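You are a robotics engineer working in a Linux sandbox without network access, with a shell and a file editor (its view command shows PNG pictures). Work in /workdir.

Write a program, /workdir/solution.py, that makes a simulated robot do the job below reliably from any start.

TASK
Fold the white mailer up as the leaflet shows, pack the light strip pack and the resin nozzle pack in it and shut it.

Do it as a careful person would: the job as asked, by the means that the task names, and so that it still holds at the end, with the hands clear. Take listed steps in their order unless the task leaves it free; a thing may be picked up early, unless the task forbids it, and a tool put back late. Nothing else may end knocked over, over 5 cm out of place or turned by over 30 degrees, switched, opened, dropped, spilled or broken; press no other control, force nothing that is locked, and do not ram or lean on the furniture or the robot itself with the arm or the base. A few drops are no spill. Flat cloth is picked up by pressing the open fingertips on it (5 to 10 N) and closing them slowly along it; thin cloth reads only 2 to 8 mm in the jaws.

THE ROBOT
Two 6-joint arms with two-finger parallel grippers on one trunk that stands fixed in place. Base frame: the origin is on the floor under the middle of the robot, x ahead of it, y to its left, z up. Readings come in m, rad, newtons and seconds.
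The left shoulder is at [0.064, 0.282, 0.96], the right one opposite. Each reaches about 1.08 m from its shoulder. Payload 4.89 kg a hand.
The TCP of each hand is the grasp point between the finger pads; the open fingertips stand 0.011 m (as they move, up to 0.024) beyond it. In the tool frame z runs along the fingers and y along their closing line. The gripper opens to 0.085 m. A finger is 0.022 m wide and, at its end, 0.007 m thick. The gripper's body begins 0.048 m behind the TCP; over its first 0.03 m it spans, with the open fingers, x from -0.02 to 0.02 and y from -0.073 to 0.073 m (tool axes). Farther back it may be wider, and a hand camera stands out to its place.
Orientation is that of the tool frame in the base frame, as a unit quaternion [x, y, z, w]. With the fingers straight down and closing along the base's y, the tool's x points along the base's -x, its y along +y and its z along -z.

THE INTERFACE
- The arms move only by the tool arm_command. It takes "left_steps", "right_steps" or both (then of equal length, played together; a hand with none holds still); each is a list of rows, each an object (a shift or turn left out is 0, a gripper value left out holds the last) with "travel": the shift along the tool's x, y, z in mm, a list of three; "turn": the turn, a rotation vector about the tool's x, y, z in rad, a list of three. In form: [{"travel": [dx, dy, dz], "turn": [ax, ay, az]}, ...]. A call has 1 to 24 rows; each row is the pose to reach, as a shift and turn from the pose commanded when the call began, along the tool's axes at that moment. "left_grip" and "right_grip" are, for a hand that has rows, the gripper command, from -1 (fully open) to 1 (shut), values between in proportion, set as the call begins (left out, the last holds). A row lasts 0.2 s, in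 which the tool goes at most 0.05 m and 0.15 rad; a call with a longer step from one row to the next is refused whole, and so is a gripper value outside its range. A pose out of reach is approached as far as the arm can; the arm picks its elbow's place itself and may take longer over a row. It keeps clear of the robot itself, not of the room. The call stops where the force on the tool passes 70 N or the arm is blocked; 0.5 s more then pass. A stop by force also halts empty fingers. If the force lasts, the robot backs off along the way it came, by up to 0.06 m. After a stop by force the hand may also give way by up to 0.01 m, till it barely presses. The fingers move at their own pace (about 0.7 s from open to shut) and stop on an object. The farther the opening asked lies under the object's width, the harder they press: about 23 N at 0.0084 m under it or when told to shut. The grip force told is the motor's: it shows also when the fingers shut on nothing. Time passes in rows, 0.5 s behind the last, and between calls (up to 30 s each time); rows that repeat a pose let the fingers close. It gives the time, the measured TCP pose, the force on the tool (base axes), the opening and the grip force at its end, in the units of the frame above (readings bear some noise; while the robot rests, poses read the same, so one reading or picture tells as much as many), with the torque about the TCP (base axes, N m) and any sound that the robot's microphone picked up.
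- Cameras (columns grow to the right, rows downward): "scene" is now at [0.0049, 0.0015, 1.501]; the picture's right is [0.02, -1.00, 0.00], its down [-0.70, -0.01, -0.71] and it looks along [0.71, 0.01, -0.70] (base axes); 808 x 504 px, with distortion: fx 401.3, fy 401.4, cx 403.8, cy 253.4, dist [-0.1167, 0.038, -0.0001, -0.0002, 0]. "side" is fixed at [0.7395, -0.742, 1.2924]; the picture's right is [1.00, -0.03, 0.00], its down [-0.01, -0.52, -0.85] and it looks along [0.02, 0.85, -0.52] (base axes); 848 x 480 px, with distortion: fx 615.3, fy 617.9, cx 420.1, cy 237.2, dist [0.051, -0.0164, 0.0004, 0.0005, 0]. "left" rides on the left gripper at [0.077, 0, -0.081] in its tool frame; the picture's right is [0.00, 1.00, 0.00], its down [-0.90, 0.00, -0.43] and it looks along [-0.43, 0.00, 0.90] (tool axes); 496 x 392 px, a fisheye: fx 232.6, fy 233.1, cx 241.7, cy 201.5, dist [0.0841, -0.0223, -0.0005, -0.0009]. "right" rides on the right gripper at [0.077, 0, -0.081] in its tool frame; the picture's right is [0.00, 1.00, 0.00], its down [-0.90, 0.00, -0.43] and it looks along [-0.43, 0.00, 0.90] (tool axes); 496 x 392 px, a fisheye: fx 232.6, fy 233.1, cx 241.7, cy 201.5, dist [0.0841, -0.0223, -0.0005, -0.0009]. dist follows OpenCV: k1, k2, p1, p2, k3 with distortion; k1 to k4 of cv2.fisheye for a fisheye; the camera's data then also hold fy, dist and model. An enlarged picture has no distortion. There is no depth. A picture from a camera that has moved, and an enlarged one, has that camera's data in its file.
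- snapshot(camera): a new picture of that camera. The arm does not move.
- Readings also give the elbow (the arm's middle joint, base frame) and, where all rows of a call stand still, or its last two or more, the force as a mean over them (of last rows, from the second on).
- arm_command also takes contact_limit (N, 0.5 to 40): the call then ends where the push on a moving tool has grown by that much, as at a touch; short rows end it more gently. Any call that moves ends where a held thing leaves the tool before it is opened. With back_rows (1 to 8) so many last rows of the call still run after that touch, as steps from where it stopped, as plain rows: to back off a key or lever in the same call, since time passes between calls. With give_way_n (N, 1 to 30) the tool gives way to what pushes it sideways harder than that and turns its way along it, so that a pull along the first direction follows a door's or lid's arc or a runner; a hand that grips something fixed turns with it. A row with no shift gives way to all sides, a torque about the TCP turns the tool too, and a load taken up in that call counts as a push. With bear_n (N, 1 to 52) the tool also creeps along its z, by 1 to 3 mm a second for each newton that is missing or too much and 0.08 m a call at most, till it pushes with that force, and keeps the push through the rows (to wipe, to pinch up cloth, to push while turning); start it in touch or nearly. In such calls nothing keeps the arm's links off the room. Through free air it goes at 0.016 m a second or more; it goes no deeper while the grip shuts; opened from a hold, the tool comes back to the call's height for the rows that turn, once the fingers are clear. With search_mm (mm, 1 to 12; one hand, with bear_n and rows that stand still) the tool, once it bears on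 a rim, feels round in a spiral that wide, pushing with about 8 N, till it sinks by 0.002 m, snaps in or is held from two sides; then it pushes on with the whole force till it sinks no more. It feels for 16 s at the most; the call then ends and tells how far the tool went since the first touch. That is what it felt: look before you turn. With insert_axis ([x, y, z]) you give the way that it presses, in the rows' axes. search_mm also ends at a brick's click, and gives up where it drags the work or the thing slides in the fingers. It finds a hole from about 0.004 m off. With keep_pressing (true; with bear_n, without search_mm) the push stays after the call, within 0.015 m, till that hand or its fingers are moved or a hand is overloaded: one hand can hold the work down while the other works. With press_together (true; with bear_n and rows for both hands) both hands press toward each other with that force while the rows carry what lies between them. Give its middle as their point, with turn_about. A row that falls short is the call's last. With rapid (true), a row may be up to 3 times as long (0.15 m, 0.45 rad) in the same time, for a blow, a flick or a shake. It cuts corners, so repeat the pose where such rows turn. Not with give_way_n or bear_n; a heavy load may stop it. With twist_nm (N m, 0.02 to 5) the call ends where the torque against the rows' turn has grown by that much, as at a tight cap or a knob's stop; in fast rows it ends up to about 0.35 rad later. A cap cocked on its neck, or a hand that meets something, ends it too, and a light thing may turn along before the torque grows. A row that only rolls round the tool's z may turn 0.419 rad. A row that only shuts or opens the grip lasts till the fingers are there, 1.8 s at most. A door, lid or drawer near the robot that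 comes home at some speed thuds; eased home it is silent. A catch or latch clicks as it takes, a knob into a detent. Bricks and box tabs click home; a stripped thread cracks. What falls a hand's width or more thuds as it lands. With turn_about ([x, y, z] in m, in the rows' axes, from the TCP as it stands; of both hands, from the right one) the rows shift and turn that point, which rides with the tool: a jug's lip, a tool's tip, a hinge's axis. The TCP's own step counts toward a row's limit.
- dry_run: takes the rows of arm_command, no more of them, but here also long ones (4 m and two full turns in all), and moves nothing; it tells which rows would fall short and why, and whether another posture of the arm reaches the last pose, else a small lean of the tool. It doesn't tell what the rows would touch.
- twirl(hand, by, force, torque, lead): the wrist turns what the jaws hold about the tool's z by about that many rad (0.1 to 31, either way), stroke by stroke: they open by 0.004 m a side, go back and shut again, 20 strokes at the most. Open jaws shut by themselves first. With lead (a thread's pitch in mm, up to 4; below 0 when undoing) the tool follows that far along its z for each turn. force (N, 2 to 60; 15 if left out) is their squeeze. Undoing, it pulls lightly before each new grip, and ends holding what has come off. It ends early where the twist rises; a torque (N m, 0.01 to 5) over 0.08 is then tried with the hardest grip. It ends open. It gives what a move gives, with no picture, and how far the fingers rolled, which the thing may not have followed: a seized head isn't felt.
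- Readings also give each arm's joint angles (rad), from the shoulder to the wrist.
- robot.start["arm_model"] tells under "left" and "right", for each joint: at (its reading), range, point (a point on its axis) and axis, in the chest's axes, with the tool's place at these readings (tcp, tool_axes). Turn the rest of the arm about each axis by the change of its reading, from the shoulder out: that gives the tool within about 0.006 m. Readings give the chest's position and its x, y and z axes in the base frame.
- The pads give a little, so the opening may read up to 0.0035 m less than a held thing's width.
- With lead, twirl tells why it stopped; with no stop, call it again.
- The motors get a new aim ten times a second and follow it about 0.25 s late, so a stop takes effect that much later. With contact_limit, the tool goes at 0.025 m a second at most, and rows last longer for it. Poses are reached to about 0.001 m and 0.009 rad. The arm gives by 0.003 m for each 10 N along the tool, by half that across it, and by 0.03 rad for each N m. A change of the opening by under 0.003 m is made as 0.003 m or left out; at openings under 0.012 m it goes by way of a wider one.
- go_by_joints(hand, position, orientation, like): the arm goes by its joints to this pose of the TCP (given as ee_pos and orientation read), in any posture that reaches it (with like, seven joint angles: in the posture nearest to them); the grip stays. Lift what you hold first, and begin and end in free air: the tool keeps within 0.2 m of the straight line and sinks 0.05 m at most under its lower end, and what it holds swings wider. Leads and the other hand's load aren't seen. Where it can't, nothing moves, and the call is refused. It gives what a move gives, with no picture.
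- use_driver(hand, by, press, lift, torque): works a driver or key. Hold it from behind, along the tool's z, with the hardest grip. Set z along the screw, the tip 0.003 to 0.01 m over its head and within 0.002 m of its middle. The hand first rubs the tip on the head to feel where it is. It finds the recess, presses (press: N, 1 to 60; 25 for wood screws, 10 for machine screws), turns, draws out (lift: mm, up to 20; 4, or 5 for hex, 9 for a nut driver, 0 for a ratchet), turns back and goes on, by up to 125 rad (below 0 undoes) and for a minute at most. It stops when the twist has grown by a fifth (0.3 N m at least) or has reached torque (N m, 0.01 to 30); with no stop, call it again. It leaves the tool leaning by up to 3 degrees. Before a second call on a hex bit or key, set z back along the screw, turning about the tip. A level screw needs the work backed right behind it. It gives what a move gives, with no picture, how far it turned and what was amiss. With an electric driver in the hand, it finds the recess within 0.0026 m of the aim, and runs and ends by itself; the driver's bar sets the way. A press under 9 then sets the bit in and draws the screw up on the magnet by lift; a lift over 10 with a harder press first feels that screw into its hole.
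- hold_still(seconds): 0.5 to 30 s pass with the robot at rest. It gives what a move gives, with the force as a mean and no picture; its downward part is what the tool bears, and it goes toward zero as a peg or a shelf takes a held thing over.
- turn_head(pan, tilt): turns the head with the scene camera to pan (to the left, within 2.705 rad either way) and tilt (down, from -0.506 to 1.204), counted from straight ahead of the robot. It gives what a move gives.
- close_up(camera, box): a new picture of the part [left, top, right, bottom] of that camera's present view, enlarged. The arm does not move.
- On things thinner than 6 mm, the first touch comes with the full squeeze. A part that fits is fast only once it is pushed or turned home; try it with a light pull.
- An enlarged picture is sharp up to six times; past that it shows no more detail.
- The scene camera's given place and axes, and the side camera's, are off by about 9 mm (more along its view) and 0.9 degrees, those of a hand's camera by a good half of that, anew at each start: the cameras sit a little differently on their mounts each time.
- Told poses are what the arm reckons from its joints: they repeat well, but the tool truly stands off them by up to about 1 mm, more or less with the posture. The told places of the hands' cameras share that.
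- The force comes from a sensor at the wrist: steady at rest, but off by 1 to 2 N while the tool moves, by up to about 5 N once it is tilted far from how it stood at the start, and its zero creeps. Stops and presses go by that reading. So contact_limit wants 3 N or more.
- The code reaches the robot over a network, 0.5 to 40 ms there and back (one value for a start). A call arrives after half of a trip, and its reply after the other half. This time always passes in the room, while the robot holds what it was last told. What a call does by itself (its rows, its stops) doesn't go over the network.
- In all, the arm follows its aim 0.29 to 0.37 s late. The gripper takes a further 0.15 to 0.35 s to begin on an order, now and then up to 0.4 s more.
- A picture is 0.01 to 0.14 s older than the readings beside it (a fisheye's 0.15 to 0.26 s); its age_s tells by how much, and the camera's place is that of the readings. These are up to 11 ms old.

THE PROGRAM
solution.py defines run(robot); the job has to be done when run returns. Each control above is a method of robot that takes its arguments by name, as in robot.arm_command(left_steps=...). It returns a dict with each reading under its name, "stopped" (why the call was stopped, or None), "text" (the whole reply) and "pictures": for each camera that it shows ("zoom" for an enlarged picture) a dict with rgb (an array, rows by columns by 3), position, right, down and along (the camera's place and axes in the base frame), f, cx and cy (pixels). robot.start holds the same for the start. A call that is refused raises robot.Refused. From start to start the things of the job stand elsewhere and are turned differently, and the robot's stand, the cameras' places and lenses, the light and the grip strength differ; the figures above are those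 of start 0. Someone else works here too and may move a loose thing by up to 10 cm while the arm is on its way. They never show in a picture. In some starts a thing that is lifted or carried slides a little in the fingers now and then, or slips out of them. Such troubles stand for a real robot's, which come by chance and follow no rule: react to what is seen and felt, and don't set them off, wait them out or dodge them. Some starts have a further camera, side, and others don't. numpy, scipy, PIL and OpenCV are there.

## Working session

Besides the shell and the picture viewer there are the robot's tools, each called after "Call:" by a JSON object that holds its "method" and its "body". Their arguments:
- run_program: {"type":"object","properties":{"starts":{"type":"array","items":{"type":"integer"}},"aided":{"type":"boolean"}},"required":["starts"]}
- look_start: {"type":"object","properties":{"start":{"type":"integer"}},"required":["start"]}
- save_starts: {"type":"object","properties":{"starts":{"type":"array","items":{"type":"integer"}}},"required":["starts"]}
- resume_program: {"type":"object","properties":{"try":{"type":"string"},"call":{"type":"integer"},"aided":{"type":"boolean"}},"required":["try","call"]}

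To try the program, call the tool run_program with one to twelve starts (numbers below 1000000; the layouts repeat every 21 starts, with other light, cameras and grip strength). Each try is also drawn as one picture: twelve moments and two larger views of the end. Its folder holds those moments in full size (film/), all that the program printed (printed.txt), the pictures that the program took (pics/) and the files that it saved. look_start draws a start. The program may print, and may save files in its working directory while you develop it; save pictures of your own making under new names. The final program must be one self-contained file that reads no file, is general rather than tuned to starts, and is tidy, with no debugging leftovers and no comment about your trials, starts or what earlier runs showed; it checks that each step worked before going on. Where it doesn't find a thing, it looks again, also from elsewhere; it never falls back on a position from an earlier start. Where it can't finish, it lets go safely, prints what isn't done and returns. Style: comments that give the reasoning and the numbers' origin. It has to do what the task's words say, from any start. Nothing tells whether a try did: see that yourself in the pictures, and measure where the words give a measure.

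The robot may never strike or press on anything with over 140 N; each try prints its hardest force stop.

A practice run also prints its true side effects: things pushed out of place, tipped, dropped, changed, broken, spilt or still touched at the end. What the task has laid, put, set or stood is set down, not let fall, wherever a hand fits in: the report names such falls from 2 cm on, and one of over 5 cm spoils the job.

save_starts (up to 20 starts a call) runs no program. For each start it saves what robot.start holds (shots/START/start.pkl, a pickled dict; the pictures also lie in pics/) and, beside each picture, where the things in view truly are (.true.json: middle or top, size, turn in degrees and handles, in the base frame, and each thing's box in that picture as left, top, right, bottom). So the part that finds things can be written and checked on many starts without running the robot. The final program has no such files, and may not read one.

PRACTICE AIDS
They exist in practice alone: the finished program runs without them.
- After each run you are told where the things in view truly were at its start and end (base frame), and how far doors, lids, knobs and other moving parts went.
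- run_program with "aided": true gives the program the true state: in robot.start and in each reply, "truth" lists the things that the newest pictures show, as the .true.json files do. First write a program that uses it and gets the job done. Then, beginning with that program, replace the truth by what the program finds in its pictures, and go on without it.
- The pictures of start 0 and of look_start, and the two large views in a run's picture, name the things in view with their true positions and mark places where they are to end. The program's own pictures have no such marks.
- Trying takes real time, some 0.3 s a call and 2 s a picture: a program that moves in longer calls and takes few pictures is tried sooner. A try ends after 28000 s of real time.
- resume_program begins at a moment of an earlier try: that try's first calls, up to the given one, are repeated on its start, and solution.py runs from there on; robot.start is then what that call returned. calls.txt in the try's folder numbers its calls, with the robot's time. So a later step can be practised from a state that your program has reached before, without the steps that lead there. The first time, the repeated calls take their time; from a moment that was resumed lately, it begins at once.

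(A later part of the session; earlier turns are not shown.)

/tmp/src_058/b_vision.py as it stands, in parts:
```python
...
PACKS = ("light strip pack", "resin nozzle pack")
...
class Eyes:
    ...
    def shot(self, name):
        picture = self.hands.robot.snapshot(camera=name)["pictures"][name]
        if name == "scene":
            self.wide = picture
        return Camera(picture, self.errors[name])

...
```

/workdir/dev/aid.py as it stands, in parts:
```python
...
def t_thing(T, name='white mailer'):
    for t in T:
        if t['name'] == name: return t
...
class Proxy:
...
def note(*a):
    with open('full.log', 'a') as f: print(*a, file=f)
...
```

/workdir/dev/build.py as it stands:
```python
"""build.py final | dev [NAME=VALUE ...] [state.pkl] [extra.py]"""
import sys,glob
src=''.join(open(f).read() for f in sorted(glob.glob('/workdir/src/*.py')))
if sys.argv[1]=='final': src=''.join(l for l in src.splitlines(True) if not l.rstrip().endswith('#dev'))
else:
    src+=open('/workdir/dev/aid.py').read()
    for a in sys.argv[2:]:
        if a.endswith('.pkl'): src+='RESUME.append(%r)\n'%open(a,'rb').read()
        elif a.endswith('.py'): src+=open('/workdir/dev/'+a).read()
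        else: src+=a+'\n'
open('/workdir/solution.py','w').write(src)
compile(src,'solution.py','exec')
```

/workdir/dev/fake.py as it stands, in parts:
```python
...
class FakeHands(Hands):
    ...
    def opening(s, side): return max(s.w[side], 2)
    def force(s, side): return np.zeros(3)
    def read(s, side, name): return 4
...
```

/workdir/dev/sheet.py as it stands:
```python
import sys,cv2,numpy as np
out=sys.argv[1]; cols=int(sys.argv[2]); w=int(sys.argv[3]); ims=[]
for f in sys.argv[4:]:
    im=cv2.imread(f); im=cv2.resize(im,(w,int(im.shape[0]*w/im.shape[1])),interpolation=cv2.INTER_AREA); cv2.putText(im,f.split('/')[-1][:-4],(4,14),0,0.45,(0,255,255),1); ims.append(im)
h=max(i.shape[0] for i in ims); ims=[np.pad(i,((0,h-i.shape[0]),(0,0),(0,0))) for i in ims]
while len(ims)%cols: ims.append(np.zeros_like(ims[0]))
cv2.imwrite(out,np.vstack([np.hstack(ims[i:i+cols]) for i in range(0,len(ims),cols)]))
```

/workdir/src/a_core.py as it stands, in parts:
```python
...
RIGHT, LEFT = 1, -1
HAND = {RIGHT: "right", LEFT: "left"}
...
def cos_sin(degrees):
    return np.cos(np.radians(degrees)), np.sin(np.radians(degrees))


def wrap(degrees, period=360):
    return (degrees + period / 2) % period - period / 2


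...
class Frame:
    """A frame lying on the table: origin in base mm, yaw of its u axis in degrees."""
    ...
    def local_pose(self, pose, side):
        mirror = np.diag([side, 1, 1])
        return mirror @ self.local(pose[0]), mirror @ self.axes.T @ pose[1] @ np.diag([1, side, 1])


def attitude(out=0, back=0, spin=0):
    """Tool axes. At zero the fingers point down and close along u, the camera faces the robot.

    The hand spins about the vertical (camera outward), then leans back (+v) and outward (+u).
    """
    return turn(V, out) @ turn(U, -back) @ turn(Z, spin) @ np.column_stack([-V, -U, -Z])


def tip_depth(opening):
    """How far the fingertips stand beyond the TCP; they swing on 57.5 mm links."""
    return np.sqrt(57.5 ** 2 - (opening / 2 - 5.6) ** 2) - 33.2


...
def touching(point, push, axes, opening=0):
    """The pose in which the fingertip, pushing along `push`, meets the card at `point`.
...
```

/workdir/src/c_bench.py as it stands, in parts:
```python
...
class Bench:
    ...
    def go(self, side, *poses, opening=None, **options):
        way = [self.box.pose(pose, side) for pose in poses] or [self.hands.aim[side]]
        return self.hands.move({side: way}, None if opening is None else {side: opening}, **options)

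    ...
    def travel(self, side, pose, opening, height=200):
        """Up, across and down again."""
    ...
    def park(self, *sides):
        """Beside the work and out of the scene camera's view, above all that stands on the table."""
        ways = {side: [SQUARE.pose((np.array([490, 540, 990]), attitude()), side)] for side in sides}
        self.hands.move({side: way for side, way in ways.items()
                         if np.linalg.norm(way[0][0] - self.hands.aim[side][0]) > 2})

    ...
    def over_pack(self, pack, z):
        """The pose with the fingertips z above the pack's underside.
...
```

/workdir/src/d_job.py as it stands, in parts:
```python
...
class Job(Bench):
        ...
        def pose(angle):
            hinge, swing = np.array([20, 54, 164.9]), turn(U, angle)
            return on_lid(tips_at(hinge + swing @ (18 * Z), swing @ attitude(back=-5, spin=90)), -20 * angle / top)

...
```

Call:
{"method": "resume_program", "body": {"try": "063_start112", "call": 126, "aided": true}}

```text
start 112: the program ran to its end; ended at 248 s after 23 calls; force stops 0; side effects: mailer is still touched; mailer front is still touched; picture: runs/064_start112/film.png
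truly, at the start (base frame, m): white mailer middle [0.8, -0.012, 0.731], turned 42.0 degrees; light strip pack middle [0.81, -0.276, 0.738], turned 71.0 degrees; white mailer inside top [0.798, -0.009, 0.733], turned 42.0 degrees; resin nozzle pack middle [0.986, -0.298, 0.738], turned 64.0 degrees; white mailer tuck flap middle [0.637, 0.168, 0.731], turned to -0.0 degrees (shut 90.0, open 0.0); white mailer left lid wing middle [0.616, 0.045, 0.731], turned to 0.0 degrees (shut 90.0, open 0.0); white mailer lid middle [0.689, 0.11, 0.731], turned to -0.0 degrees (shut 90.0, open 0.0); white mailer left inner wall middle [0.664, -0.135, 0.731], turned to 0.0 degrees (shut 90.0, open 0.0); white mailer left front ear middle [0.775, -0.146, 0.731], turned to -0.0 degrees (shut 90.0, open 0.0); white mailer left wall top middle [0.688, -0.113, 0.731], turned to 0.0 degrees (shut 90.0, open 0.0); white mailer right lid wing middle [0.762, 0.177, 0.731], turned to 0.0 degrees (shut 90.0, open 0.0); white mailer left back ear middle [0.665, -0.024, 0.731], turned to 0.0 degrees (shut 90.0, open 0.0); white mailer back wall middle [0.744, 0.05, 0.731], turned to -0.0 degrees (shut 90.0, open 0.0); white mailer left outer wall middle [0.713, -0.091, 0.731], turned to -0.0 degrees (shut 90.0, open 0.0); water bottle cap middle [0.36, -0.7, 1.051], turned 180.0 degrees; water bottle middle [0.36, -0.7, 0.976], turned 180.0 degrees
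truly, at the end (base frame, m): white mailer middle [0.611, 0.048, 0.731], turned -91.0 degrees; light strip pack middle [0.808, -0.272, 0.738], turned 0.0 degrees; white mailer inside top [0.615, 0.047, 0.733], turned -91.0 degrees; resin nozzle pack middle [0.986, -0.298, 0.738], turned 64.0 degrees; white mailer front wall middle [0.582, 0.048, 0.747], turned to 148.6 degrees (shut 90.0, open 0.0); white mailer back wall middle [0.691, 0.046, 0.747], turned to 31.0 degrees (shut 90.0, open 0.0); white mailer left front ear middle [0.577, 0.153, 0.757], turned to -33.5 degrees (shut 90.0, open 0.0); white mailer right outer wall middle [0.608, -0.07, 0.732], turned to 0.0 degrees (shut 90.0, open 0.0); white mailer right back ear middle [0.687, -0.063, 0.746], turned to 0.1 degrees (shut 90.0, open 0.0); white mailer left outer wall middle [0.614, 0.166, 0.732], turned to 0.2 degrees (shut 90.0, open 0.0); white mailer right front ear middle [0.572, -0.056, 0.757], turned to -33.5 degrees (shut 90.0, open 0.0); white mailer left wall top middle [0.615, 0.198, 0.732], turned to 0.0 degrees (shut 90.0, open 0.0); white mailer right wall top middle [0.608, -0.103, 0.732], turned to -0.0 degrees (shut 90.0, open 0.0); white mailer left back ear middle [0.692, 0.154, 0.746], turned to 0.2 degrees (shut 90.0, open 0.0); white mailer lid middle [0.761, 0.044, 0.789], turned to 0.3 degrees (shut 90.0, open 0.0); white mailer right lid wing middle [0.759, -0.055, 0.789], turned to 0.1 degrees (shut 90.0, open 0.0)
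truly, parts that move: white mailer tuck flap turns from 90 (shut) to 0 (open) degrees: -0 at the start, -0 to -0 on the way, 0 at the end; white mailer left lid wing turns from 90 (shut) to 0 (open) degrees: 0 at the start, 0 to 0.1 on the way, 0.1 at the end; white mailer lid turns from 90 (shut) to 0 (open) degrees: -0 at the start, -0 to 0.4 on the way, 0.3 at the end; white mailer left inner wall turns from 90 (shut) to 0 (open) degrees: 0 at the start, 0 to 0 on the way, 0 at the end; white mailer left front ear turns from 90 (shut) to 0 (open) degrees: -0 at the start, -33.5 to -0 on the way, -33.5 at the end; white mailer left wall top turns from 90 (shut) to 0 (open) degrees: 0 at the start, 0 to 0 on the way, 0 at the end; white mailer right lid wing turns from 90 (shut) to 0 (open) degrees: 0 at the start, 0 to 0.1 on the way, 0.1 at the end; white mailer left back ear turns from 90 (shut) to 0 (open) degrees: 0 at the start, 0 to 0.2 on the way, 0.2 at the end
```

```bash
cd /workdir; cat runs/064_start112/full.log | cut -c1-210; ls runs/064_start112/pics | head
```

```text
[610.  47. 730.] -91.0 {'front': 123.8, 'back': 31.0, 'left front ear': 0.0, 'right wall': 0.5, 'right back ear': 0.1, 'right front ear': 0.1, 'left wall': 0.5, 'right top': -0.0, 'left top': 0.0, 'lid': 0.3, '
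start right [31.3 24.1  1.9] w65 F [ 1.7 -4.5 27.4] T [-0.16, 0.12, -0.17] q [0.463, 0.824, 0.0, 1.463, 2.288, 1.573, 0.485]
start left [-30.3 -40.4  38.3] w0 F [-1.5 -3.2  0.8] T [-0.13, 0.11, -0.09] q [0.171, 0.578, 0.0, 2.18, 3.14, 1.119, 0.326]
133 right [31.3 24.2  1.9] w65 F [ 1.8 -4.3 27.3] T [-0.19, 0.11, -0.19] q [0.463, 0.824, 0.0, 1.463, 2.288, 1.573, 0.485]
133 left [-30.1 -35.6  35.8] w0 F [-1.3 -2.5  2.2] T [-0.09, 0.11, -0.07] q [0.169, 0.586, 0.0, 2.162, 3.124, 1.119, 0.302]
     box [0 0 1] 0 t0 front=131 back=31
136 right [31.3 24.2  1.9] w65 F [ 1.7 -4.3 27.3] T [-0.17, 0.08, -0.16] q [0.463, 0.824, 0.0, 1.463, 2.288, 1.573, 0.485]
136 left [-29.9 -33.5  34.3] w0 F [-1.8 -2.9  1.6] T [-0.13, 0.13, -0.09] q [0.169, 0.593, 0.0, 2.155, 3.122, 1.119, 0.302]
     box [0 0 1] 0 t0 front=134
139 right [31.3 24.2  1.9] w65 F [ 1.7 -4.1 27.2] T [-0.19, 0.1, -0.14] q [0.463, 0.824, 0.0, 1.463, 2.288, 1.573, 0.485]
139 left [-29.8 -32.1  33.2] w0 F [-3.2 -4.6  3. ] T [-0.1, 0.11, -0.05] q [0.169, 0.597, 0.0, 2.152, 3.122, 1.121, 0.302]
     box [0 0 1] 0 t0 front=136 Lfe=-3 Rfe=-3
142 right [31.3 24.2  2. ] w65 F [ 1.7 -3.9 27.2] T [-0.17, 0.09, -0.16] q [0.463, 0.824, 0.0, 1.463, 2.288, 1.573, 0.485]
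142 left [-30.  -30.8  32. ] w0 F [-3.6 -5.4  3.6] T [-0.17, 0.1, -0.06] q [0.169, 0.602, 0.0, 2.149, 3.122, 1.119, 0.302]
     box [0 0 1] 0 t0 front=138 Lfe=-7 Rfe=-7
145 right [31.3 24.3  2. ] w65 F [ 1.7 -3.6 27.1] T [-0.17, 0.1, -0.15] q [0.463, 0.824, 0.0, 1.463, 2.288, 1.573, 0.485]
145 left [-29.9 -29.3  30.7] w0 F [-4.5 -7.   4.3] T [-0.14, 0.15, -0.09] q [0.169, 0.607, 0.0, 2.143, 3.122, 1.119, 0.3]
     box [0 0 1] 0 t0 front=140 Lfe=-11 Rfe=-11
148 right [31.4 24.3  2. ] w65 F [ 1.7 -3.4 27. ] T [-0.15, 0.12, -0.17] q [0.463, 0.824, 0.0, 1.463, 2.288, 1.573, 0.485]
148 left [-29.8 -28.2  29. ] w0 F [-4.4 -7.4  6. ] T [-0.11, 0.2, -0.12] q [0.168, 0.613, 0.0, 2.142, 3.126, 1.119, 0.3]
     box [0 0 1] 0 t0 front=142 Lfe=-16 Rfe=-16
151 right [31.4 24.6  2. ] w65 F [ 1.7 -3.  26.4] T [-0.2, 0.09, -0.24] q [0.463, 0.826, 0.0, 1.463, 2.288, 1.574, 0.487]
151 left [-29.6 -26.2  27.9] w0 F [-2.2 -9.   7.2] T [-0.09, 0.13, -0.09] q [0.168, 0.616, 0.0, 2.136, 3.124, 1.117, 0.298]
     box [0 0 1] 0 t0 front=144 Lfe=-21 Rfe=-21
154 right [31.6 24.7  2.2] w65 F [ 1.7 -2.8 26.2] T [-0.19, 0.07, -0.27] q [0.463, 0.826, 0.0, 1.461, 2.288, 1.574, 0.489]
154 left [-29.8 -24.6  26.1] w0 F [-2.6 -9.8  8.1] T [-0.15, 0.11, -0.11] q [0.166, 0.623, 0.0, 2.131, 3.126, 1.115, 0.297]
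     box [0 1 1] 0 t0 front=147 Lfe=-28 Rfe=-28
157 right [31.6 25.2  2. ] w65 F [ 2.  -2.6 27.2] T [-0.16, 0.1, -0.38] q [0.463, 0.827, 0.0, 1.459, 2.288, 1.574, 0.492]
157 left [-30.1 -23.1  25.2] w0 F [ -2.2 -10.9   9. ] T [-0.1, 0.16, -0.14] q [0.166, 0.627, 0.0, 2.126, 3.122, 1.114, 0.295]
     box [-1  1  1] 0 t0 front=149 Lfe=-33 Rfe=-33
156_scene.json
156_scene.png
157_zoom.json
157_zoom.png
158_left.json
158_left.png
159_right.json
159_right.png
160_side.json
160_side.png
```

```bash
cd /workdir; cat > solution.py <<'EOF'
def run(robot):
    print("\n".join(l for l in robot.start["text"].split("\n") if not l.startswith(("truth", "chest", "head"))))
EOF
diff <(head -130 runs/063_start112/calls.txt) <(head -130 runs/064_start112/calls.txt) | head; ls runs/063_start112/pics | grep png | tr '\n' ' ' | cut -c1-900
```

```text
127,130c127,130
< 127 237.9 s arm_command
< 128 241.0 s arm_command
< 129 243.4 s arm_command
< 130 245.9 s arm_command
---
> 127 235.5 s snapshot
> 128 235.6 s close_up
> 129 235.6 s snapshot
> 130 235.7 s snapshot
000_left.png 000_right.png 000_scene.png 000_side.png 002_scene.png 003_zoom.png 005_scene.png 006_zoom.png 008_scene.png 009_zoom.png 010_zoom.png 014_right.png 018_right.png 022_right.png 024_zoom.png 025_scene.png 026_zoom.png 027_zoom.png 028_zoom.png 031_right.png 035_right.png 048_zoom.png 049_zoom.png 050_zoom.png 051_zoom.png 053_zoom.png 058_zoom.png 070_zoom.png 071_zoom.png 073_zoom.png 075_zoom.png 080_zoom.png 090_zoom.png 091_zoom.png 092_zoom.png 094_zoom.png 099_zoom.png 108_zoom.png 109_zoom.png 112_right.png 116_right.png 119_right.png 122_zoom.png 123_zoom.png 125_zoom.png 130_zoom.png 147_zoom.png 161_zoom.png 165_zoom.png 173_zoom.png 179_zoom.png 190_zoom.png 192_zoom.png 196_zoom.png 201_zoom.png 213_zoom.png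 217_zoom.png 219_zoom.png 223_zoom.png 224_zoom.png 235_zoom.png 245_zoom.png 249_zoom.png 252_zoom.png 256_zoom.png 257_zoom.png 267_zoom.png 277_zoom.png 28
```

Call:
{"method": "resume_program", "body": {"try": "063_start112", "call": 127}}

```text
start 112: the program ran to its end; ended at 238 s after 0 calls; force stops 1, the hardest at 70 N; side effects: mailer is still touched; mailer front is still touched; picture: runs/065_start112/film.png
truly, at the start (base frame, m): white mailer middle [0.8, -0.012, 0.731], turned 42.0 degrees; light strip pack middle [0.81, -0.276, 0.738], turned 71.0 degrees; white mailer inside top [0.798, -0.009, 0.733], turned 42.0 degrees; resin nozzle pack middle [0.986, -0.298, 0.738], turned 64.0 degrees; white mailer tuck flap middle [0.637, 0.168, 0.731], turned to -0.0 degrees (shut 90.0, open 0.0); white mailer left lid wing middle [0.616, 0.045, 0.731], turned to 0.0 degrees (shut 90.0, open 0.0); white mailer lid middle [0.689, 0.11, 0.731], turned to -0.0 degrees (shut 90.0, open 0.0); white mailer left inner wall middle [0.664, -0.135, 0.731], turned to 0.0 degrees (shut 90.0, open 0.0); white mailer left front ear middle [0.775, -0.146, 0.731], turned to -0.0 degrees (shut 90.0, open 0.0); white mailer left wall top middle [0.688, -0.113, 0.731], turned to 0.0 degrees (shut 90.0, open 0.0); white mailer right lid wing middle [0.762, 0.177, 0.731], turned to 0.0 degrees (shut 90.0, open 0.0); white mailer left back ear middle [0.665, -0.024, 0.731], turned to 0.0 degrees (shut 90.0, open 0.0); white mailer back wall middle [0.744, 0.05, 0.731], turned to -0.0 degrees (shut 90.0, open 0.0); white mailer left outer wall middle [0.713, -0.091, 0.731], turned to -0.0 degrees (shut 90.0, open 0.0); water bottle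 cap middle [0.36, -0.7, 1.051], turned 180.0 degrees; water bottle middle [0.36, -0.7, 0.976], turned 180.0 degrees
truly, at the end (base frame, m): white mailer middle [0.611, 0.047, 0.731], turned -91.0 degrees; light strip pack middle [0.808, -0.272, 0.738], turned 0.0 degrees; white mailer inside top [0.615, 0.047, 0.733], turned -91.0 degrees; resin nozzle pack middle [0.986, -0.298, 0.738], turned 64.0 degrees; white mailer front wall middle [0.579, 0.048, 0.751], turned to 138.2 degrees (shut 90.0, open 0.0); white mailer back wall middle [0.691, 0.046, 0.747], turned to 31.0 degrees (shut 90.0, open 0.0); white mailer left front ear middle [0.578, 0.157, 0.753], turned to -9.2 degrees (shut 90.0, open 0.0); white mailer right outer wall middle [0.608, -0.07, 0.732], turned to 0.6 degrees (shut 90.0, open 0.0); white mailer right back ear middle [0.687, -0.063, 0.746], turned to 0.1 degrees (shut 90.0, open 0.0); white mailer right front ear middle [0.573, -0.06, 0.753], turned to -9.2 degrees (shut 90.0, open 0.0); white mailer left outer wall middle [0.614, 0.165, 0.732], turned to 0.1 degrees (shut 90.0, open 0.0); white mailer right wall top middle [0.608, -0.103, 0.732], turned to -0.0 degrees (shut 90.0, open 0.0); white mailer left wall top middle [0.615, 0.198, 0.732], turned to 0.0 degrees (shut 90.0, open 0.0); white mailer lid middle [0.761, 0.044, 0.789], turned to 0.3 degrees (shut 90.0, open 0.0); white mailer left back ear middle [0.692, 0.154, 0.746], turned to 0.2 degrees (shut 90.0, open 0.0); white mailer right lid wing middle [0.759, -0.055, 0.789], turned to 0.1 degrees (shut 90.0, open 0.0)
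truly, parts that move: white mailer tuck flap turns from 90 (shut) to 0 (open) degrees: -0 at the start, -0 to -0 on the way, -0 at the end; white mailer left lid wing turns from 90 (shut) to 0 (open) degrees: 0 at the start, 0 to 0 on the way, 0 at the end; white mailer lid turns from 90 (shut) to 0 (open) degrees: -0 at the start, -0 to 0.3 on the way, 0.3 at the end; white mailer left inner wall turns from 90 (shut) to 0 (open) degrees: 0 at the start, 0 to 0 on the way, 0 at the end; white mailer left front ear turns from 90 (shut) to 0 (open) degrees: -0 at the start, -9.3 to -0 on the way, -9.2 at the end; white mailer left wall top turns from 90 (shut) to 0 (open) degrees: 0 at the start, 0 to 0 on the way, 0 at the end; white mailer right lid wing turns from 90 (shut) to 0 (open) degrees: 0 at the start, 0 to 0.1 on the way, 0.1 at the end; white mailer left back ear turns from 90 (shut) to 0 (open) degrees: 0 at the start, 0 to 0.2 on the way, 0.2 at the end
time_s: 237.9
left_ee_pos: [0.5749, 0.0894, 0.7813]
left_orientation: [-0.032, 0.957, -0.259, 0.127]
left_ft_force: [-1.6, 1.2, 4.6]
left_ft_torque: [-0.1, 0.16, -0.15]
left_grip_width: 0.0
left_grip_force: 17.2
left_joint angles: [0.168, 0.606, 0.0, 2.152, 3.143, 1.117, 0.323]
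left_elbow: [0.298, 0.3729, 1.3091]
right_ee_pos: [0.634, 0.0151, 0.7516]
right_orientation: [0.013, 1.0, -0.001, 0.002]
right_ft_force: [-0.8, 0.0, 6.5]
right_ft_torque: [-0.04, 0.1, -0.12]
right_grip_width: 0.0596
right_grip_force: 0.8
right_joint angles: [0.463, 0.822, 0.0, 1.463, 2.286, 1.574, 0.489]
right_elbow: [0.3351, -0.275, 1.25]
left joints allow a turn about the tool's z of: [3.316, -2.618]
stops so far: 1, the hardest at 70 N
stopped in row 10 (right hand): the force on the tool passed its limit at 70 N (the readings are from after the stop); the commanded pose is now the measured one
```

```bash
cd /workdir; cat > dev/x7.py <<'EOF'
def run(robot):
    p = Proxy(robot); job = Job(p); H = job.hands
    job.box = Frame([611, 47.5, 730], -90.7)
    def show(tag):
        for s in HAND:
            q, R = job.box.local_pose(H.pose(s), RIGHT); w = H.opening(s)
            note(tag, HAND[s][0], (q + R @ [0, 0, tip_depth(w)]).round(1), 'w%.1f' % w, 'F', (job.box.axes.T @ H.force(s)).round(1), 'T', H.read(s, 'ft_torque'), H.reply['time_s'])
    def push(angle):
        c, s = cos_sin(angle)
        return touching(np.array([35, -54 - 45 * c, 1.4 + 45 * s]), s * V + c * Z, attitude(out=30, back=np.interp(angle, (30, 130), (-35, -15))))
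    show('start')
    for k in range(8):
        try:
            job.go(LEFT, *map(push, np.linspace(130, 156, 4)[1:]), step=3, still=3); show(k)
            job.go(LEFT, push(140), push(128), step=3, still=3)
        except Trouble as t: note(t); show('stop'); break
EOF
python3 dev/build.py dev x7.py; grep -B3 -A3 "passed its limit" runs/059_start19/calls.log | cut -c1-330
```

```text
#70 t=116.8 [-1] n=3 {} {} e=[[-0.0, 0.9, 1.0]] F=[[-7.0, -0.0, 28.0], [-1.0, 1.0, -1.0]] | 
#71 t=122.2 [-1] n=24 {} {} e=[[-0.9, -0.0, 1.7]] F=[[-5.0, -0.0, 28.0], [-6.0, 2.0, -2.0]] | 
#72 t=124.2 [-1] n=7 {} {} e=[[-0.2, 0.1, 2.0]] F=[[-5.0, -0.0, 27.0], [-4.0, 2.0, 0.0]] | 
#73 t=126.1 [-1] n=9 {} {} e=[[0.0, 0.0, 0.0]] F=[[-1.0, 0.0, 5.0], [-3.0, 1.0, 2.0]] | stops so far: 1, the hardest at 70 N stopped in row 7 (right hand): the force on the tool passed its limit at 70 N (the readings are from after the stop); the commanded pose is now the measured one
#75 t=128.3 [-1] n=5 {-1: 16.0} {} e=[[-0.3, -0.4, -0.3]] F=[[-1.0, 0.0, 5.0], [-3.0, 1.0, 2.0]] | stops so far: 1, the hardest at 70 N
#76 t=130.7 [-1] n=9 {} {} e=[[0.3, -0.0, -1.5]] F=[[0.0, -0.0, 4.0], [0.0, 0.0, -1.0]] | stops so far: 1, the hardest at 70 N
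#77 t=133.1 [1] n=5 {1: 76.0} {} e=[[-0.2, 0.3, 0.2]] F=[[-0.0, 0.0, 0.0], [0.0, 1.0, -1.0]] | stops so far: 1, the hardest at 70 N
```

Call:
{"method": "resume_program", "body": {"try": "063_start112", "call": 126}}

```text
start 112: the program ran to its end; ended at 285 s after 16 calls; force stops 0; side effects: mailer is still touched; mailer front is still touched; picture: runs/066_start112/film.png
truly, at the start (base frame, m): white mailer middle [0.8, -0.012, 0.731], turned 42.0 degrees; light strip pack middle [0.81, -0.276, 0.738], turned 71.0 degrees; white mailer inside top [0.798, -0.009, 0.733], turned 42.0 degrees; resin nozzle pack middle [0.986, -0.298, 0.738], turned 64.0 degrees; white mailer tuck flap middle [0.637, 0.168, 0.731], turned to -0.0 degrees (shut 90.0, open 0.0); white mailer left lid wing middle [0.616, 0.045, 0.731], turned to 0.0 degrees (shut 90.0, open 0.0); white mailer lid middle [0.689, 0.11, 0.731], turned to -0.0 degrees (shut 90.0, open 0.0); white mailer left inner wall middle [0.664, -0.135, 0.731], turned to 0.0 degrees (shut 90.0, open 0.0); white mailer left front ear middle [0.775, -0.146, 0.731], turned to -0.0 degrees (shut 90.0, open 0.0); white mailer left wall top middle [0.688, -0.113, 0.731], turned to 0.0 degrees (shut 90.0, open 0.0); white mailer right lid wing middle [0.762, 0.177, 0.731], turned to 0.0 degrees (shut 90.0, open 0.0); white mailer left back ear middle [0.665, -0.024, 0.731], turned to 0.0 degrees (shut 90.0, open 0.0); white mailer back wall middle [0.744, 0.05, 0.731], turned to -0.0 degrees (shut 90.0, open 0.0); white mailer left outer wall middle [0.713, -0.091, 0.731], turned to -0.0 degrees (shut 90.0, open 0.0); water bottle cap middle [0.36, -0.7, 1.051], turned 180.0 degrees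; water bottle middle [0.36, -0.7, 0.976], turned 180.0 degrees
truly, at the end (base frame, m): white mailer middle [0.614, 0.048, 0.731], turned -92.0 degrees; light strip pack middle [0.808, -0.272, 0.738], turned 0.0 degrees; white mailer inside top [0.618, 0.048, 0.733], turned -92.0 degrees; resin nozzle pack middle [0.986, -0.298, 0.738], turned 64.0 degrees; white mailer front wall middle [0.576, 0.049, 0.756], turned to 124.4 degrees (shut 90.0, open 0.0); white mailer back wall middle [0.693, 0.045, 0.747], turned to 30.9 degrees (shut 90.0, open 0.0); white mailer left front ear middle [0.574, 0.157, 0.759], turned to -17.0 degrees (shut 90.0, open 0.0); white mailer right outer wall middle [0.609, -0.07, 0.732], turned to 0.0 degrees (shut 90.0, open 0.0); white mailer right back ear middle [0.688, -0.063, 0.746], turned to 0.1 degrees (shut 90.0, open 0.0); white mailer right front ear middle [0.566, -0.058, 0.759], turned to -17.0 degrees (shut 90.0, open 0.0); white mailer left outer wall middle [0.618, 0.166, 0.732], turned to 0.5 degrees (shut 90.0, open 0.0); white mailer right wall top middle [0.608, -0.103, 0.732], turned to -0.0 degrees (shut 90.0, open 0.0); white mailer left wall top middle [0.619, 0.199, 0.732], turned to 0.0 degrees (shut 90.0, open 0.0); white mailer lid middle [0.763, 0.043, 0.789], turned to 0.3 degrees (shut 90.0, open 0.0); white mailer right lid wing middle [0.76, -0.056, 0.789], turned to 0.1 degrees (shut 90.0, open 0.0); white mailer left back ear middle [0.696, 0.154, 0.746], turned to 0.2 degrees (shut 90.0, open 0.0)
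truly, parts that move: white mailer tuck flap turns from 90 (shut) to 0 (open) degrees: -0 at the start, -0 to -0 on the way, -0 at the end; white mailer left lid wing turns from 90 (shut) to 0 (open) degrees: 0 at the start, 0 to 0 on the way, 0 at the end; white mailer lid turns from 90 (shut) to 0 (open) degrees: -0 at the start, -0 to 0.3 on the way, 0.3 at the end; white mailer left inner wall turns from 90 (shut) to 0 (open) degrees: 0 at the start, 0 to 0 on the way, 0 at the end; white mailer left front ear turns from 90 (shut) to 0 (open) degrees: -0 at the start, -35.4 to -0 on the way, -17 at the end; white mailer left wall top turns from 90 (shut) to 0 (open) degrees: 0 at the start, 0 to 0 on the way, 0 at the end; white mailer right lid wing turns from 90 (shut) to 0 (open) degrees: 0 at the start, 0 to 0.1 on the way, 0.1 at the end; white mailer left back ear turns from 90 (shut) to 0 (open) degrees: 0 at the start, 0 to 0.2 on the way, 0.2 at the end
```

```bash
cd /workdir; cat runs/066_start112/full.log | cut -c1-210
```

```text
start r [32.  22.9  1.9] w64.9 F [ 1.7 -4.5 27.4] T [-0.16, 0.12, -0.17] 235.5
start l [-30.  -41.3  38.3] w0.0 F [-1.5 -3.2  0.8] T [-0.13, 0.11, -0.09] 235.5
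0 r [32.4 24.2  1.8] w65.1 F [ 2.1 -1.1 26.8] T [-0.19, 0.08, -0.44] 238.8
0 l [-29.6 -23.8  25.3] w0.0 F [ -3.2 -12.1  10.2] T [-0.17, 0.16, -0.14] 238.8
1 r [32.3 24.6  1.7] w65.1 F [ 2.6 -1.5 27.6] T [-0.21, -0.03, -0.37] 244.9
1 l [-29.8 -24.8  24.2] w0.0 F [ -1.9 -11.6   9.5] T [-0.07, 0.15, -0.11] 244.9
2 r [32.5 24.5  1.8] w65.1 F [ 2.7 -1.2 27.6] T [-0.22, 0.01, -0.37] 251.1
2 l [-29.6 -25.   23.8] w0.0 F [ -2.1 -11.4   8.5] T [-0.09, 0.16, -0.1] 251.1
3 r [32.5 24.7  1.8] w65.1 F [ 2.3 -0.6 27.2] T [-0.26, 0.0, -0.33] 257.2
3 l [-29.8 -24.8  23.6] w0.0 F [ -2.  -11.1   8.4] T [-0.05, 0.2, -0.12] 257.2
4 r [32.5 24.8  1.8] w65.1 F [ 2.3 -0.3 27.1] T [-0.24, -0.01, -0.33] 263.5
4 l [-29.3 -24.4  23.5] w0.0 F [ -1.7 -11.8   8.1] T [-0.05, 0.16, -0.09] 263.5
5 r [32.5 24.9  1.8] w65.1 F [ 2.3  0.  27.1] T [-0.21, -0.04, -0.33] 269.7
5 l [-29.7 -24.9  23.5] w0.0 F [ -2.1 -11.2   8.1] T [-0.12, 0.18, -0.14] 269.7
6 r [32.4 25.   1.8] w65.1 F [ 2.3  0.3 27. ] T [-0.21, -0.03, -0.31] 275.8
6 l [-29.6 -24.7  23.1] w0.0 F [ -1.8 -11.5   8.4] T [-0.09, 0.15, -0.11] 275.8
7 r [32.4 25.   1.8] w65.1 F [ 2.3  0.4 27. ] T [-0.2, -0.06, -0.3] 282.0
7 l [-29.9 -24.6  23.3] w0.0 F [ -0.9 -10.6   8.1] T [-0.01, 0.1, -0.05] 282.0
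```

```bash
cd /workdir; cat > dev/x8.py <<'EOF'
def run(robot):
    p = Proxy(robot); job = Job(p); H = job.hands
    T = robot.start['truth']; job.box = Frame([700, 0, 730], -90); job.park(*HAND)
    for name, asks in zip(PACKS, ((46, 45, 44, 43, 42), (45, 42, 40, 0))):
        t = t_thing(T, name); pack = Frame([t['centre'][0] * 1000, t['centre'][1] * 1000, 730], -90 + wrap(t['yaw'], 180))
        job.travel(RIGHT, job.over_pack(pack, 65), 66); job.go(RIGHT, job.over_pack(pack, 9), step=8)
        for a in asks:
            job.go(RIGHT, opening=a, still=6); w, f = H.opening(RIGHT), H.read(RIGHT, 'grip_force')
            job.go(RIGHT, still=3); print(name, a, '%.1f %.1f | %.1f %.1f' % (w, f, H.opening(RIGHT), H.read(RIGHT, 'grip_force')), re.findall('heard.*', H.reply['text']))
            job.go(RIGHT, opening=54, still=4)
        job.go(RIGHT, job.over_pack(pack, 65)); job.go(RIGHT, still=1); job.eyes.shot('right')
EOF
python3 dev/build.py dev x8.py
```

```text
(no output)
```

Call:
{"method": "run_program", "body": {"starts": [109,0], "aided": true}}

```text
start 109: the program ran to its end; ended at 77 s after 39 calls; force stops 0; side effects: ml nozzles broken; picture: runs/067_start109/film.png
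truly, at the start (base frame, m): white mailer middle [0.755, -0.037, 0.731], turned -114.0 degrees; light strip pack middle [0.83, -0.289, 0.738], turned -50.0 degrees; white mailer inside top [0.759, -0.039, 0.733], turned -114.0 degrees; resin nozzle pack middle [0.96, -0.273, 0.738], turned 54.0 degrees; white mailer front wall middle [0.68, -0.003, 0.731], turned to 0.0 degrees (shut 90.0, open 0.0); white mailer right inner wall middle [0.679, -0.204, 0.731], turned to 0.0 degrees (shut 90.0, open 0.0); white mailer left front ear middle [0.725, 0.095, 0.731], turned to -0.0 degrees (shut 90.0, open 0.0); white mailer right wall top middle [0.693, -0.175, 0.731], turned to 0.0 degrees (shut 90.0, open 0.0); white mailer right front ear middle [0.635, -0.102, 0.731], turned to -0.0 degrees (shut 90.0, open 0.0); white mailer right outer wall middle [0.706, -0.145, 0.731], turned to -0.0 degrees (shut 90.0, open 0.0); white mailer left outer wall middle [0.804, 0.07, 0.731], turned to -0.0 degrees (shut 90.0, open 0.0); white mailer left wall top middle [0.818, 0.1, 0.731], turned to 0.0 degrees (shut 90.0, open 0.0); white mailer right back ear middle [0.785, -0.17, 0.731], turned to 0.0 degrees (shut 90.0, open 0.0); water bottle middle [0.36, -0.7, 0.976], turned -180.0 degrees; white mailer left inner wall middle [0.831, 0.129, 0.731], turned to 0.0 degrees (shut 90.0, open 0.0)
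truly, at the end (base frame, m): white mailer middle [0.755, -0.037, 0.731], turned -114.0 degrees; light strip pack middle [0.8, -0.299, 0.738], turned -49.0 degrees; white mailer inside top [0.759, -0.039, 0.733], turned -114.0 degrees; resin nozzle pack middle [0.961, -0.273, 0.738], turned 54.0 degrees; white mailer right lid wing middle [0.865, -0.196, 0.731], turned to 0.0 degrees (shut 90.0, open 0.0); white mailer tuck flap middle [0.977, -0.138, 0.731], turned to -0.0 degrees (shut 90.0, open 0.0); white mailer lid middle [0.906, -0.106, 0.731], turned to -0.0 degrees (shut 90.0, open 0.0); white mailer right back ear middle [0.785, -0.17, 0.731], turned to 0.0 degrees (shut 90.0, open 0.0); white mailer back wall middle [0.831, -0.072, 0.731], turned to -0.0 degrees (shut 90.0, open 0.0); white mailer left lid wing middle [0.947, -0.016, 0.731], turned to 0.0 degrees (shut 90.0, open 0.0); leaflet middle [1.14, -0.044, 0.863], turned -88.0 degrees; white mailer right outer wall middle [0.706, -0.145, 0.731], turned to -0.0 degrees (shut 90.0, open 0.0); white mailer right wall top middle [0.693, -0.175, 0.731], turned to 0.0 degrees (shut 90.0, open 0.0); white mailer right inner wall middle [0.679, -0.204, 0.731], turned to 0.0 degrees (shut 90.0, open 0.0); white mailer left back ear middle [0.875, 0.027, 0.731], turned to 0.0 degrees (shut 90.0, open 0.0); blue polish bottle middle [0.67, 0.725, 0.767], turned -90.0 degrees
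truly, parts that move: white mailer front wall turns from 90 (shut) to 0 (open) degrees: 0 at the start, 0 to 0 on the way, 0 at the end; white mailer right inner wall turns from 90 (shut) to 0 (open) degrees: 0 at the start, 0 to 0 on the way, 0 at the end; white mailer left front ear turns from 90 (shut) to 0 (open) degrees: -0 at the start, -0 to -0 on the way, -0 at the end; white mailer right wall top turns from 90 (shut) to 0 (open) degrees: 0 at the start, 0 to 0 on the way, 0 at the end; white mailer right front ear turns from 90 (shut) to 0 (open) degrees: -0 at the start, -0 to -0 on the way, -0 at the end; white mailer right outer wall turns from 90 (shut) to 0 (open) degrees: -0 at the start, -0 to -0 on the way, -0 at the end; white mailer left outer wall turns from 90 (shut) to 0 (open) degrees: -0 at the start, -0 to -0 on the way, -0 at the end; white mailer left wall top turns from 90 (shut) to 0 (open) degrees: 0 at the start, 0 to 0 on the way, 0 at the end
light strip pack 46 48.0 5.4 | 48.0 5.0 []
light strip pack 45 45.4 0.0 | 45.4 0.6 []
light strip pack 44 44.8 0.1 | 44.8 0.2 []
light strip pack 43 42.9 0.2 | 42.9 0.2 []
light strip pack 42 41.6 0.0 | 41.6 0.4 []
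resin nozzle pack 45 47.4 11.9 | 47.4 10.7 []
resin nozzle pack 42 46.7 23.7 | 46.7 24.4 []
resin nozzle pack 40 45.1 25.4 | 45.1 24.9 []
resin nozzle pack 0 43.5 36.8 | 43.5 36.9 []

start 0: the program ran to its end; ended at 72 s after 39 calls; force stops 0; side effects: none; picture: runs/067_start0/film.png
truly, at the start (base frame, m): white mailer middle [0.756, 0.07, 0.731], turned -129.0 degrees; light strip pack middle [0.754, -0.207, 0.738], turned -160.0 degrees; white mailer inside top [0.759, 0.067, 0.733], turned -129.0 degrees; resin nozzle pack middle [0.916, -0.22, 0.738], turned -143.0 degrees; white mailer left front ear middle [0.759, 0.206, 0.731], turned to -0.0 degrees (shut 90.0, open 0.0); white mailer front wall middle [0.691, 0.122, 0.731], turned to 0.0 degrees (shut 90.0, open 0.0); white mailer right inner wall middle [0.642, -0.073, 0.731], turned to 0.0 degrees (shut 90.0, open 0.0); duster middle [0.836, 0.466, 0.746], its own corners [[0.791, 0.57, 0.733], [0.886, 0.51, 0.733], [0.779, 0.372, 0.733], [0.861, 0.462, 0.747]], 27% lying open; white mailer left wall top middle [0.85, 0.188, 0.731], turned to 0.0 degrees (shut 90.0, open 0.0); white mailer left outer wall middle [0.83, 0.162, 0.731], turned to -0.0 degrees (shut 90.0, open 0.0); white mailer left inner wall middle [0.87, 0.213, 0.731], turned to 0.0 degrees (shut 90.0, open 0.0); white mailer right lid wing middle [0.824, -0.111, 0.731], turned to 0.0 degrees (shut 90.0, open 0.0); white mailer right back ear middle [0.753, -0.066, 0.731], turned to 0.0 degrees (shut 90.0, open 0.0); white mailer right wall top middle [0.662, -0.048, 0.731], turned to 0.0 degrees (shut 90.0, open 0.0); white mailer right outer wall middle [0.683, -0.022, 0.731], turned to -0.0 degrees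 (shut 90.0, open 0.0); white mailer right front ear middle [0.624, 0.036, 0.731], turned to -0.0 degrees (shut 90.0, open 0.0)
truly, at the end (base frame, m): white mailer middle [0.756, 0.07, 0.731], turned -129.0 degrees; light strip pack middle [0.754, -0.207, 0.738], turned -160.0 degrees; white mailer inside top [0.759, 0.067, 0.733], turned -129.0 degrees; resin nozzle pack middle [0.916, -0.22, 0.738], turned -143.0 degrees; white mailer right lid wing middle [0.824, -0.111, 0.731], turned to 0.0 degrees (shut 90.0, open 0.0); white mailer tuck flap middle [0.947, -0.082, 0.731], turned to -0.0 degrees (shut 90.0, open 0.0); white mailer lid middle [0.885, -0.033, 0.731], turned to -0.0 degrees (shut 90.0, open 0.0); white mailer right back ear middle [0.753, -0.066, 0.731], turned to 0.0 degrees (shut 90.0, open 0.0); white mailer back wall middle [0.821, 0.018, 0.731], turned to -0.0 degrees (shut 90.0, open 0.0); white mailer left lid wing middle [0.947, 0.044, 0.731], turned to 0.0 degrees (shut 90.0, open 0.0); leaflet middle [1.124, -0.014, 0.863], turned -83.0 degrees; white mailer right outer wall middle [0.683, -0.022, 0.731], turned to -0.0 degrees (shut 90.0, open 0.0); white mailer right wall top middle [0.662, -0.048, 0.731], turned to 0.0 degrees (shut 90.0, open 0.0); white mailer right inner wall middle [0.642, -0.073, 0.731], turned to 0.0 degrees (shut 90.0, open 0.0); white mailer left back ear middle [0.888, 0.104, 0.731], turned to 0.0 degrees (shut 90.0, open 0.0); blue polish bottle middle [0.67, 0.725, 0.767], turned -90.0 degrees
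truly, parts that move: white mailer left front ear turns from 90 (shut) to 0 (open) degrees: -0 at the start, -0 to -0 on the way, -0 at the end; white mailer front wall turns from 90 (shut) to 0 (open) degrees: 0 at the start, 0 to 0 on the way, 0 at the end; white mailer right inner wall turns from 90 (shut) to 0 (open) degrees: 0 at the start, 0 to 0 on the way, 0 at the end; white mailer left wall top turns from 90 (shut) to 0 (open) degrees: 0 at the start, 0 to 0 on the way, 0 at the end; white mailer left outer wall turns from 90 (shut) to 0 (open) degrees: -0 at the start, -0 to -0 on the way, -0 at the end; white mailer left inner wall turns from 90 (shut) to 0 (open) degrees: 0 at the start, 0 to 0 on the way, 0 at the end; white mailer right lid wing turns from 90 (shut) to 0 (open) degrees: 0 at the start, 0 to 0 on the way, 0 at the end; white mailer right back ear turns from 90 (shut) to 0 (open) degrees: 0 at the start, 0 to 0 on the way, 0 at the end
light strip pack 46 48.0 3.1 | 48.0 3.0 []
light strip pack 45 47.5 6.3 | 47.5 6.0 []
light strip pack 44 47.5 6.6 | 47.5 6.2 []
light strip pack 43 47.5 9.0 | 47.5 8.9 []
light strip pack 42 47.5 10.8 | 47.5 10.8 []
resin nozzle pack 45 47.5 5.4 | 47.5 5.8 []
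resin nozzle pack 42 47.5 12.5 | 47.5 13.3 []
resin nozzle pack 40 47.3 17.9 | 47.3 17.8 []
resin nozzle pack 0 47.3 22.0 | 47.3 21.9 []
```

```bash
cd /workdir; cat > solution.py <<'EOF'
def run(robot):
    print("\n".join(l for l in robot.start["text"].split("\n") if l.startswith(("right", "stop", "heard"))))
    robot.snapshot(camera="right")
    r = robot.hold_still(seconds=1)
    print(r["right_grip_width"], r["right_grip_force"])
    for w in (54, 46, 54, 46, 54, 45.5, 54, 45):
        r = robot.arm_command(right_steps=[{}] * 7, right_grip=1 - w / 42.5)
        print(w, r["right_grip_width"], r["right_grip_force"])
EOF
```

```text
(no output)
```

Call:
{"method": "resume_program", "body": {"try": "063_start109", "call": 419}}

```text
start 109: the program ran to its end; ended at 855 s after 10 calls; force stops 0; side effects: ml nozzles is still touched; picture: runs/068_start109/film.png
truly, at the start (base frame, m): white mailer middle [0.755, -0.037, 0.731], turned -114.0 degrees; light strip pack middle [0.83, -0.289, 0.738], turned -50.0 degrees; white mailer inside top [0.759, -0.039, 0.733], turned -114.0 degrees; resin nozzle pack middle [0.96, -0.273, 0.738], turned 54.0 degrees; white mailer front wall middle [0.68, -0.003, 0.731], turned to 0.0 degrees (shut 90.0, open 0.0); white mailer right inner wall middle [0.679, -0.204, 0.731], turned to 0.0 degrees (shut 90.0, open 0.0); white mailer left front ear middle [0.725, 0.095, 0.731], turned to -0.0 degrees (shut 90.0, open 0.0); white mailer right wall top middle [0.693, -0.175, 0.731], turned to 0.0 degrees (shut 90.0, open 0.0); white mailer right front ear middle [0.635, -0.102, 0.731], turned to -0.0 degrees (shut 90.0, open 0.0); white mailer right outer wall middle [0.706, -0.145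, 0.731], turned to -0.0 degrees (shut 90.0, open 0.0); white mailer left outer wall middle [0.804, 0.07, 0.731], turned to -0.0 degrees (shut 90.0, open 0.0); white mailer left wall top middle [0.818, 0.1, 0.731], turned to 0.0 degrees (shut 90.0, open 0.0); white mailer right back ear middle [0.785, -0.17, 0.731], turned to 0.0 degrees (shut 90.0, open 0.0); water bottle middle [0.36, -0.7, 0.976], turned -180.0 degrees; white mailer left inner wall middle [0.831, 0.129, 0.731], turned to 0.0 degrees (shut 90.0, open 0.0)
truly, at the end (base frame, m): white mailer middle [0.69, 0.048, 0.731], turned -90.0 degrees; light strip pack middle [0.691, 0.0, 0.741], turned -1.0 degrees; white mailer inside top [0.694, 0.048, 0.733], turned -90.0 degrees; resin nozzle pack middle [0.965, -0.276, 0.739], turned 55.0 degrees; leaflet middle [1.14, -0.044, 0.863], turned -88.0 degrees; white mailer right lid wing middle [0.755, -0.05, 0.842], turned to -0.2 degrees (shut 90.0, open 0.0); white mailer right back ear middle [0.721, -0.037, 0.76], turned to 89.5 degrees (shut 90.0, open 0.0); blue polish bottle middle [0.67, 0.725, 0.767], turned -90.0 degrees; white mailer right outer wall middle [0.69, -0.041, 0.761], turned to 89.5 degrees (shut 90.0, open 0.0); white mailer right wall top middle [0.69, -0.037, 0.79], turned to 91.6 degrees (shut 90.0, open 0.0); white mailer right inner wall middle [0.69, -0.033, 0.761], turned to 87.7 degrees (shut 90.0, open 0.0); duster middle [0.836, 0.466, 0.746], its own corners [[0.791, 0.57, 0.733], [0.886, 0.51, 0.733], [0.779, 0.372, 0.733], [0.861, 0.462, 0.747]], 27% lying open; white mailer right front ear middle [0.659, -0.037, 0.76], turned to 89.5 degrees (shut 90.0, open 0.0); white mailer back wall middle [0.744, 0.048, 0.761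], turned to 89.4 degrees (shut 90.0, open 0.0); white mailer lid middle [0.754, 0.048, 0.842], turned to -10.3 degrees (shut 90.0, open 0.0); white mailer tuck flap middle [0.769, 0.048, 0.919], turned to -0.0 degrees (shut 90.0, open 0.0)
truly, parts that move: white mailer front wall turns from 90 (shut) to 0 (open) degrees: 0 at the start, 0 to 144.8 on the way, 89.4 at the end; white mailer right inner wall turns from 90 (shut) to 0 (open) degrees: 0 at the start, 0 to 109.4 on the way, 87.7 at the end; white mailer left front ear turns from 90 (shut) to 0 (open) degrees: -0 at the start, -23.6 to 145.4 on the way, 89.5 at the end; white mailer right wall top turns from 90 (shut) to 0 (open) degrees: 0 at the start, -0.1 to 99.5 on the way, 91.6 at the end; white mailer right front ear turns from 90 (shut) to 0 (open) degrees: -0 at the start, -23.6 to 147.2 on the way, 89.5 at the end; white mailer right outer wall turns from 90 (shut) to 0 (open) degrees: -0 at the start, -0 to 90.4 on the way, 89.5 at the end; white mailer left outer wall turns from 90 (shut) to 0 (open) degrees: -0 at the start, -0.1 to 91.5 on the way, 89.5 at the end; white mailer left wall top turns from 90 (shut) to 0 (open) degrees: 0 at the start, -0.2 to 88.5 on the way, 87.2 at the end
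right_ee_pos: [0.9652, -0.2768, 0.7585]
right_orientation: [-0.456, 0.88, 0.062, 0.117]
right_ft_force: [-0.7, -0.4, 0.3]
right_mean force: [-0.9, -0.31, 0.32]
right_ft_torque: [0.11, -0.08, -0.01]
right_grip_width: 0.0464
right_grip_force: 1.1
right_joint angles: [-0.051, 1.203, 0.0, 0.719, 2.063, 1.344, -0.991]
right_elbow: [0.456, -0.433, 1.1129]
right joints allow a turn about the tool's z of: [4.014, -1.92]
0.0464 1.7
54 0.0544 0.1
46 0.0464 1.0
54 0.0544 0.1
46 0.0467 0.6
54 0.0544 0.0
45.5 0.0464 1.9
54 0.0541 0.0
45 0.0461 2.7
```

```bash
cd /workdir; ls runs/068_start109/pics | tail -3; python3 dev/sheet.py /tmp/s.png 2 700 $(ls runs/068_start109/pics/*_right.png | tail -1) $(ls runs/068_start109/film/*.png | tail -1); python3 - <<'EOF'
import json
for s in (0,1,2,3,4,5,20):
    try: T=json.load(open(f'/workdir/shots/{s}/pics/000_scene.true.json'))
    except Exception as e: print(s,e); continue
    T=T if isinstance(T,list) else T.get('things',T)
    print(s,[(t['name'],t.get('size')) for t in T if 'pack' in t['name']])
EOF
```

```text
471_right.json
471_right.png
0 [('light strip pack', [0.084, 0.048, 0.017]), ('resin nozzle pack', [0.084, 0.048, 0.017])]
1 [('light strip pack', [0.084, 0.048, 0.017]), ('resin nozzle pack', [0.084, 0.048, 0.017])]
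2 [('light strip pack', [0.084, 0.048, 0.017]), ('resin nozzle pack', [0.084, 0.048, 0.017])]
3 [('light strip pack', [0.084, 0.048, 0.017]), ('resin nozzle pack', [0.084, 0.048, 0.017])]
4 [('light strip pack', [0.084, 0.048, 0.017]), ('resin nozzle pack', [0.084, 0.048, 0.017])]
5 [('light strip pack', [0.084, 0.048, 0.017]), ('resin nozzle pack', [0.084, 0.048, 0.017])]
20 [('light strip pack', [0.084, 0.048, 0.017]), ('resin nozzle pack', [0.084, 0.048, 0.017])]
```

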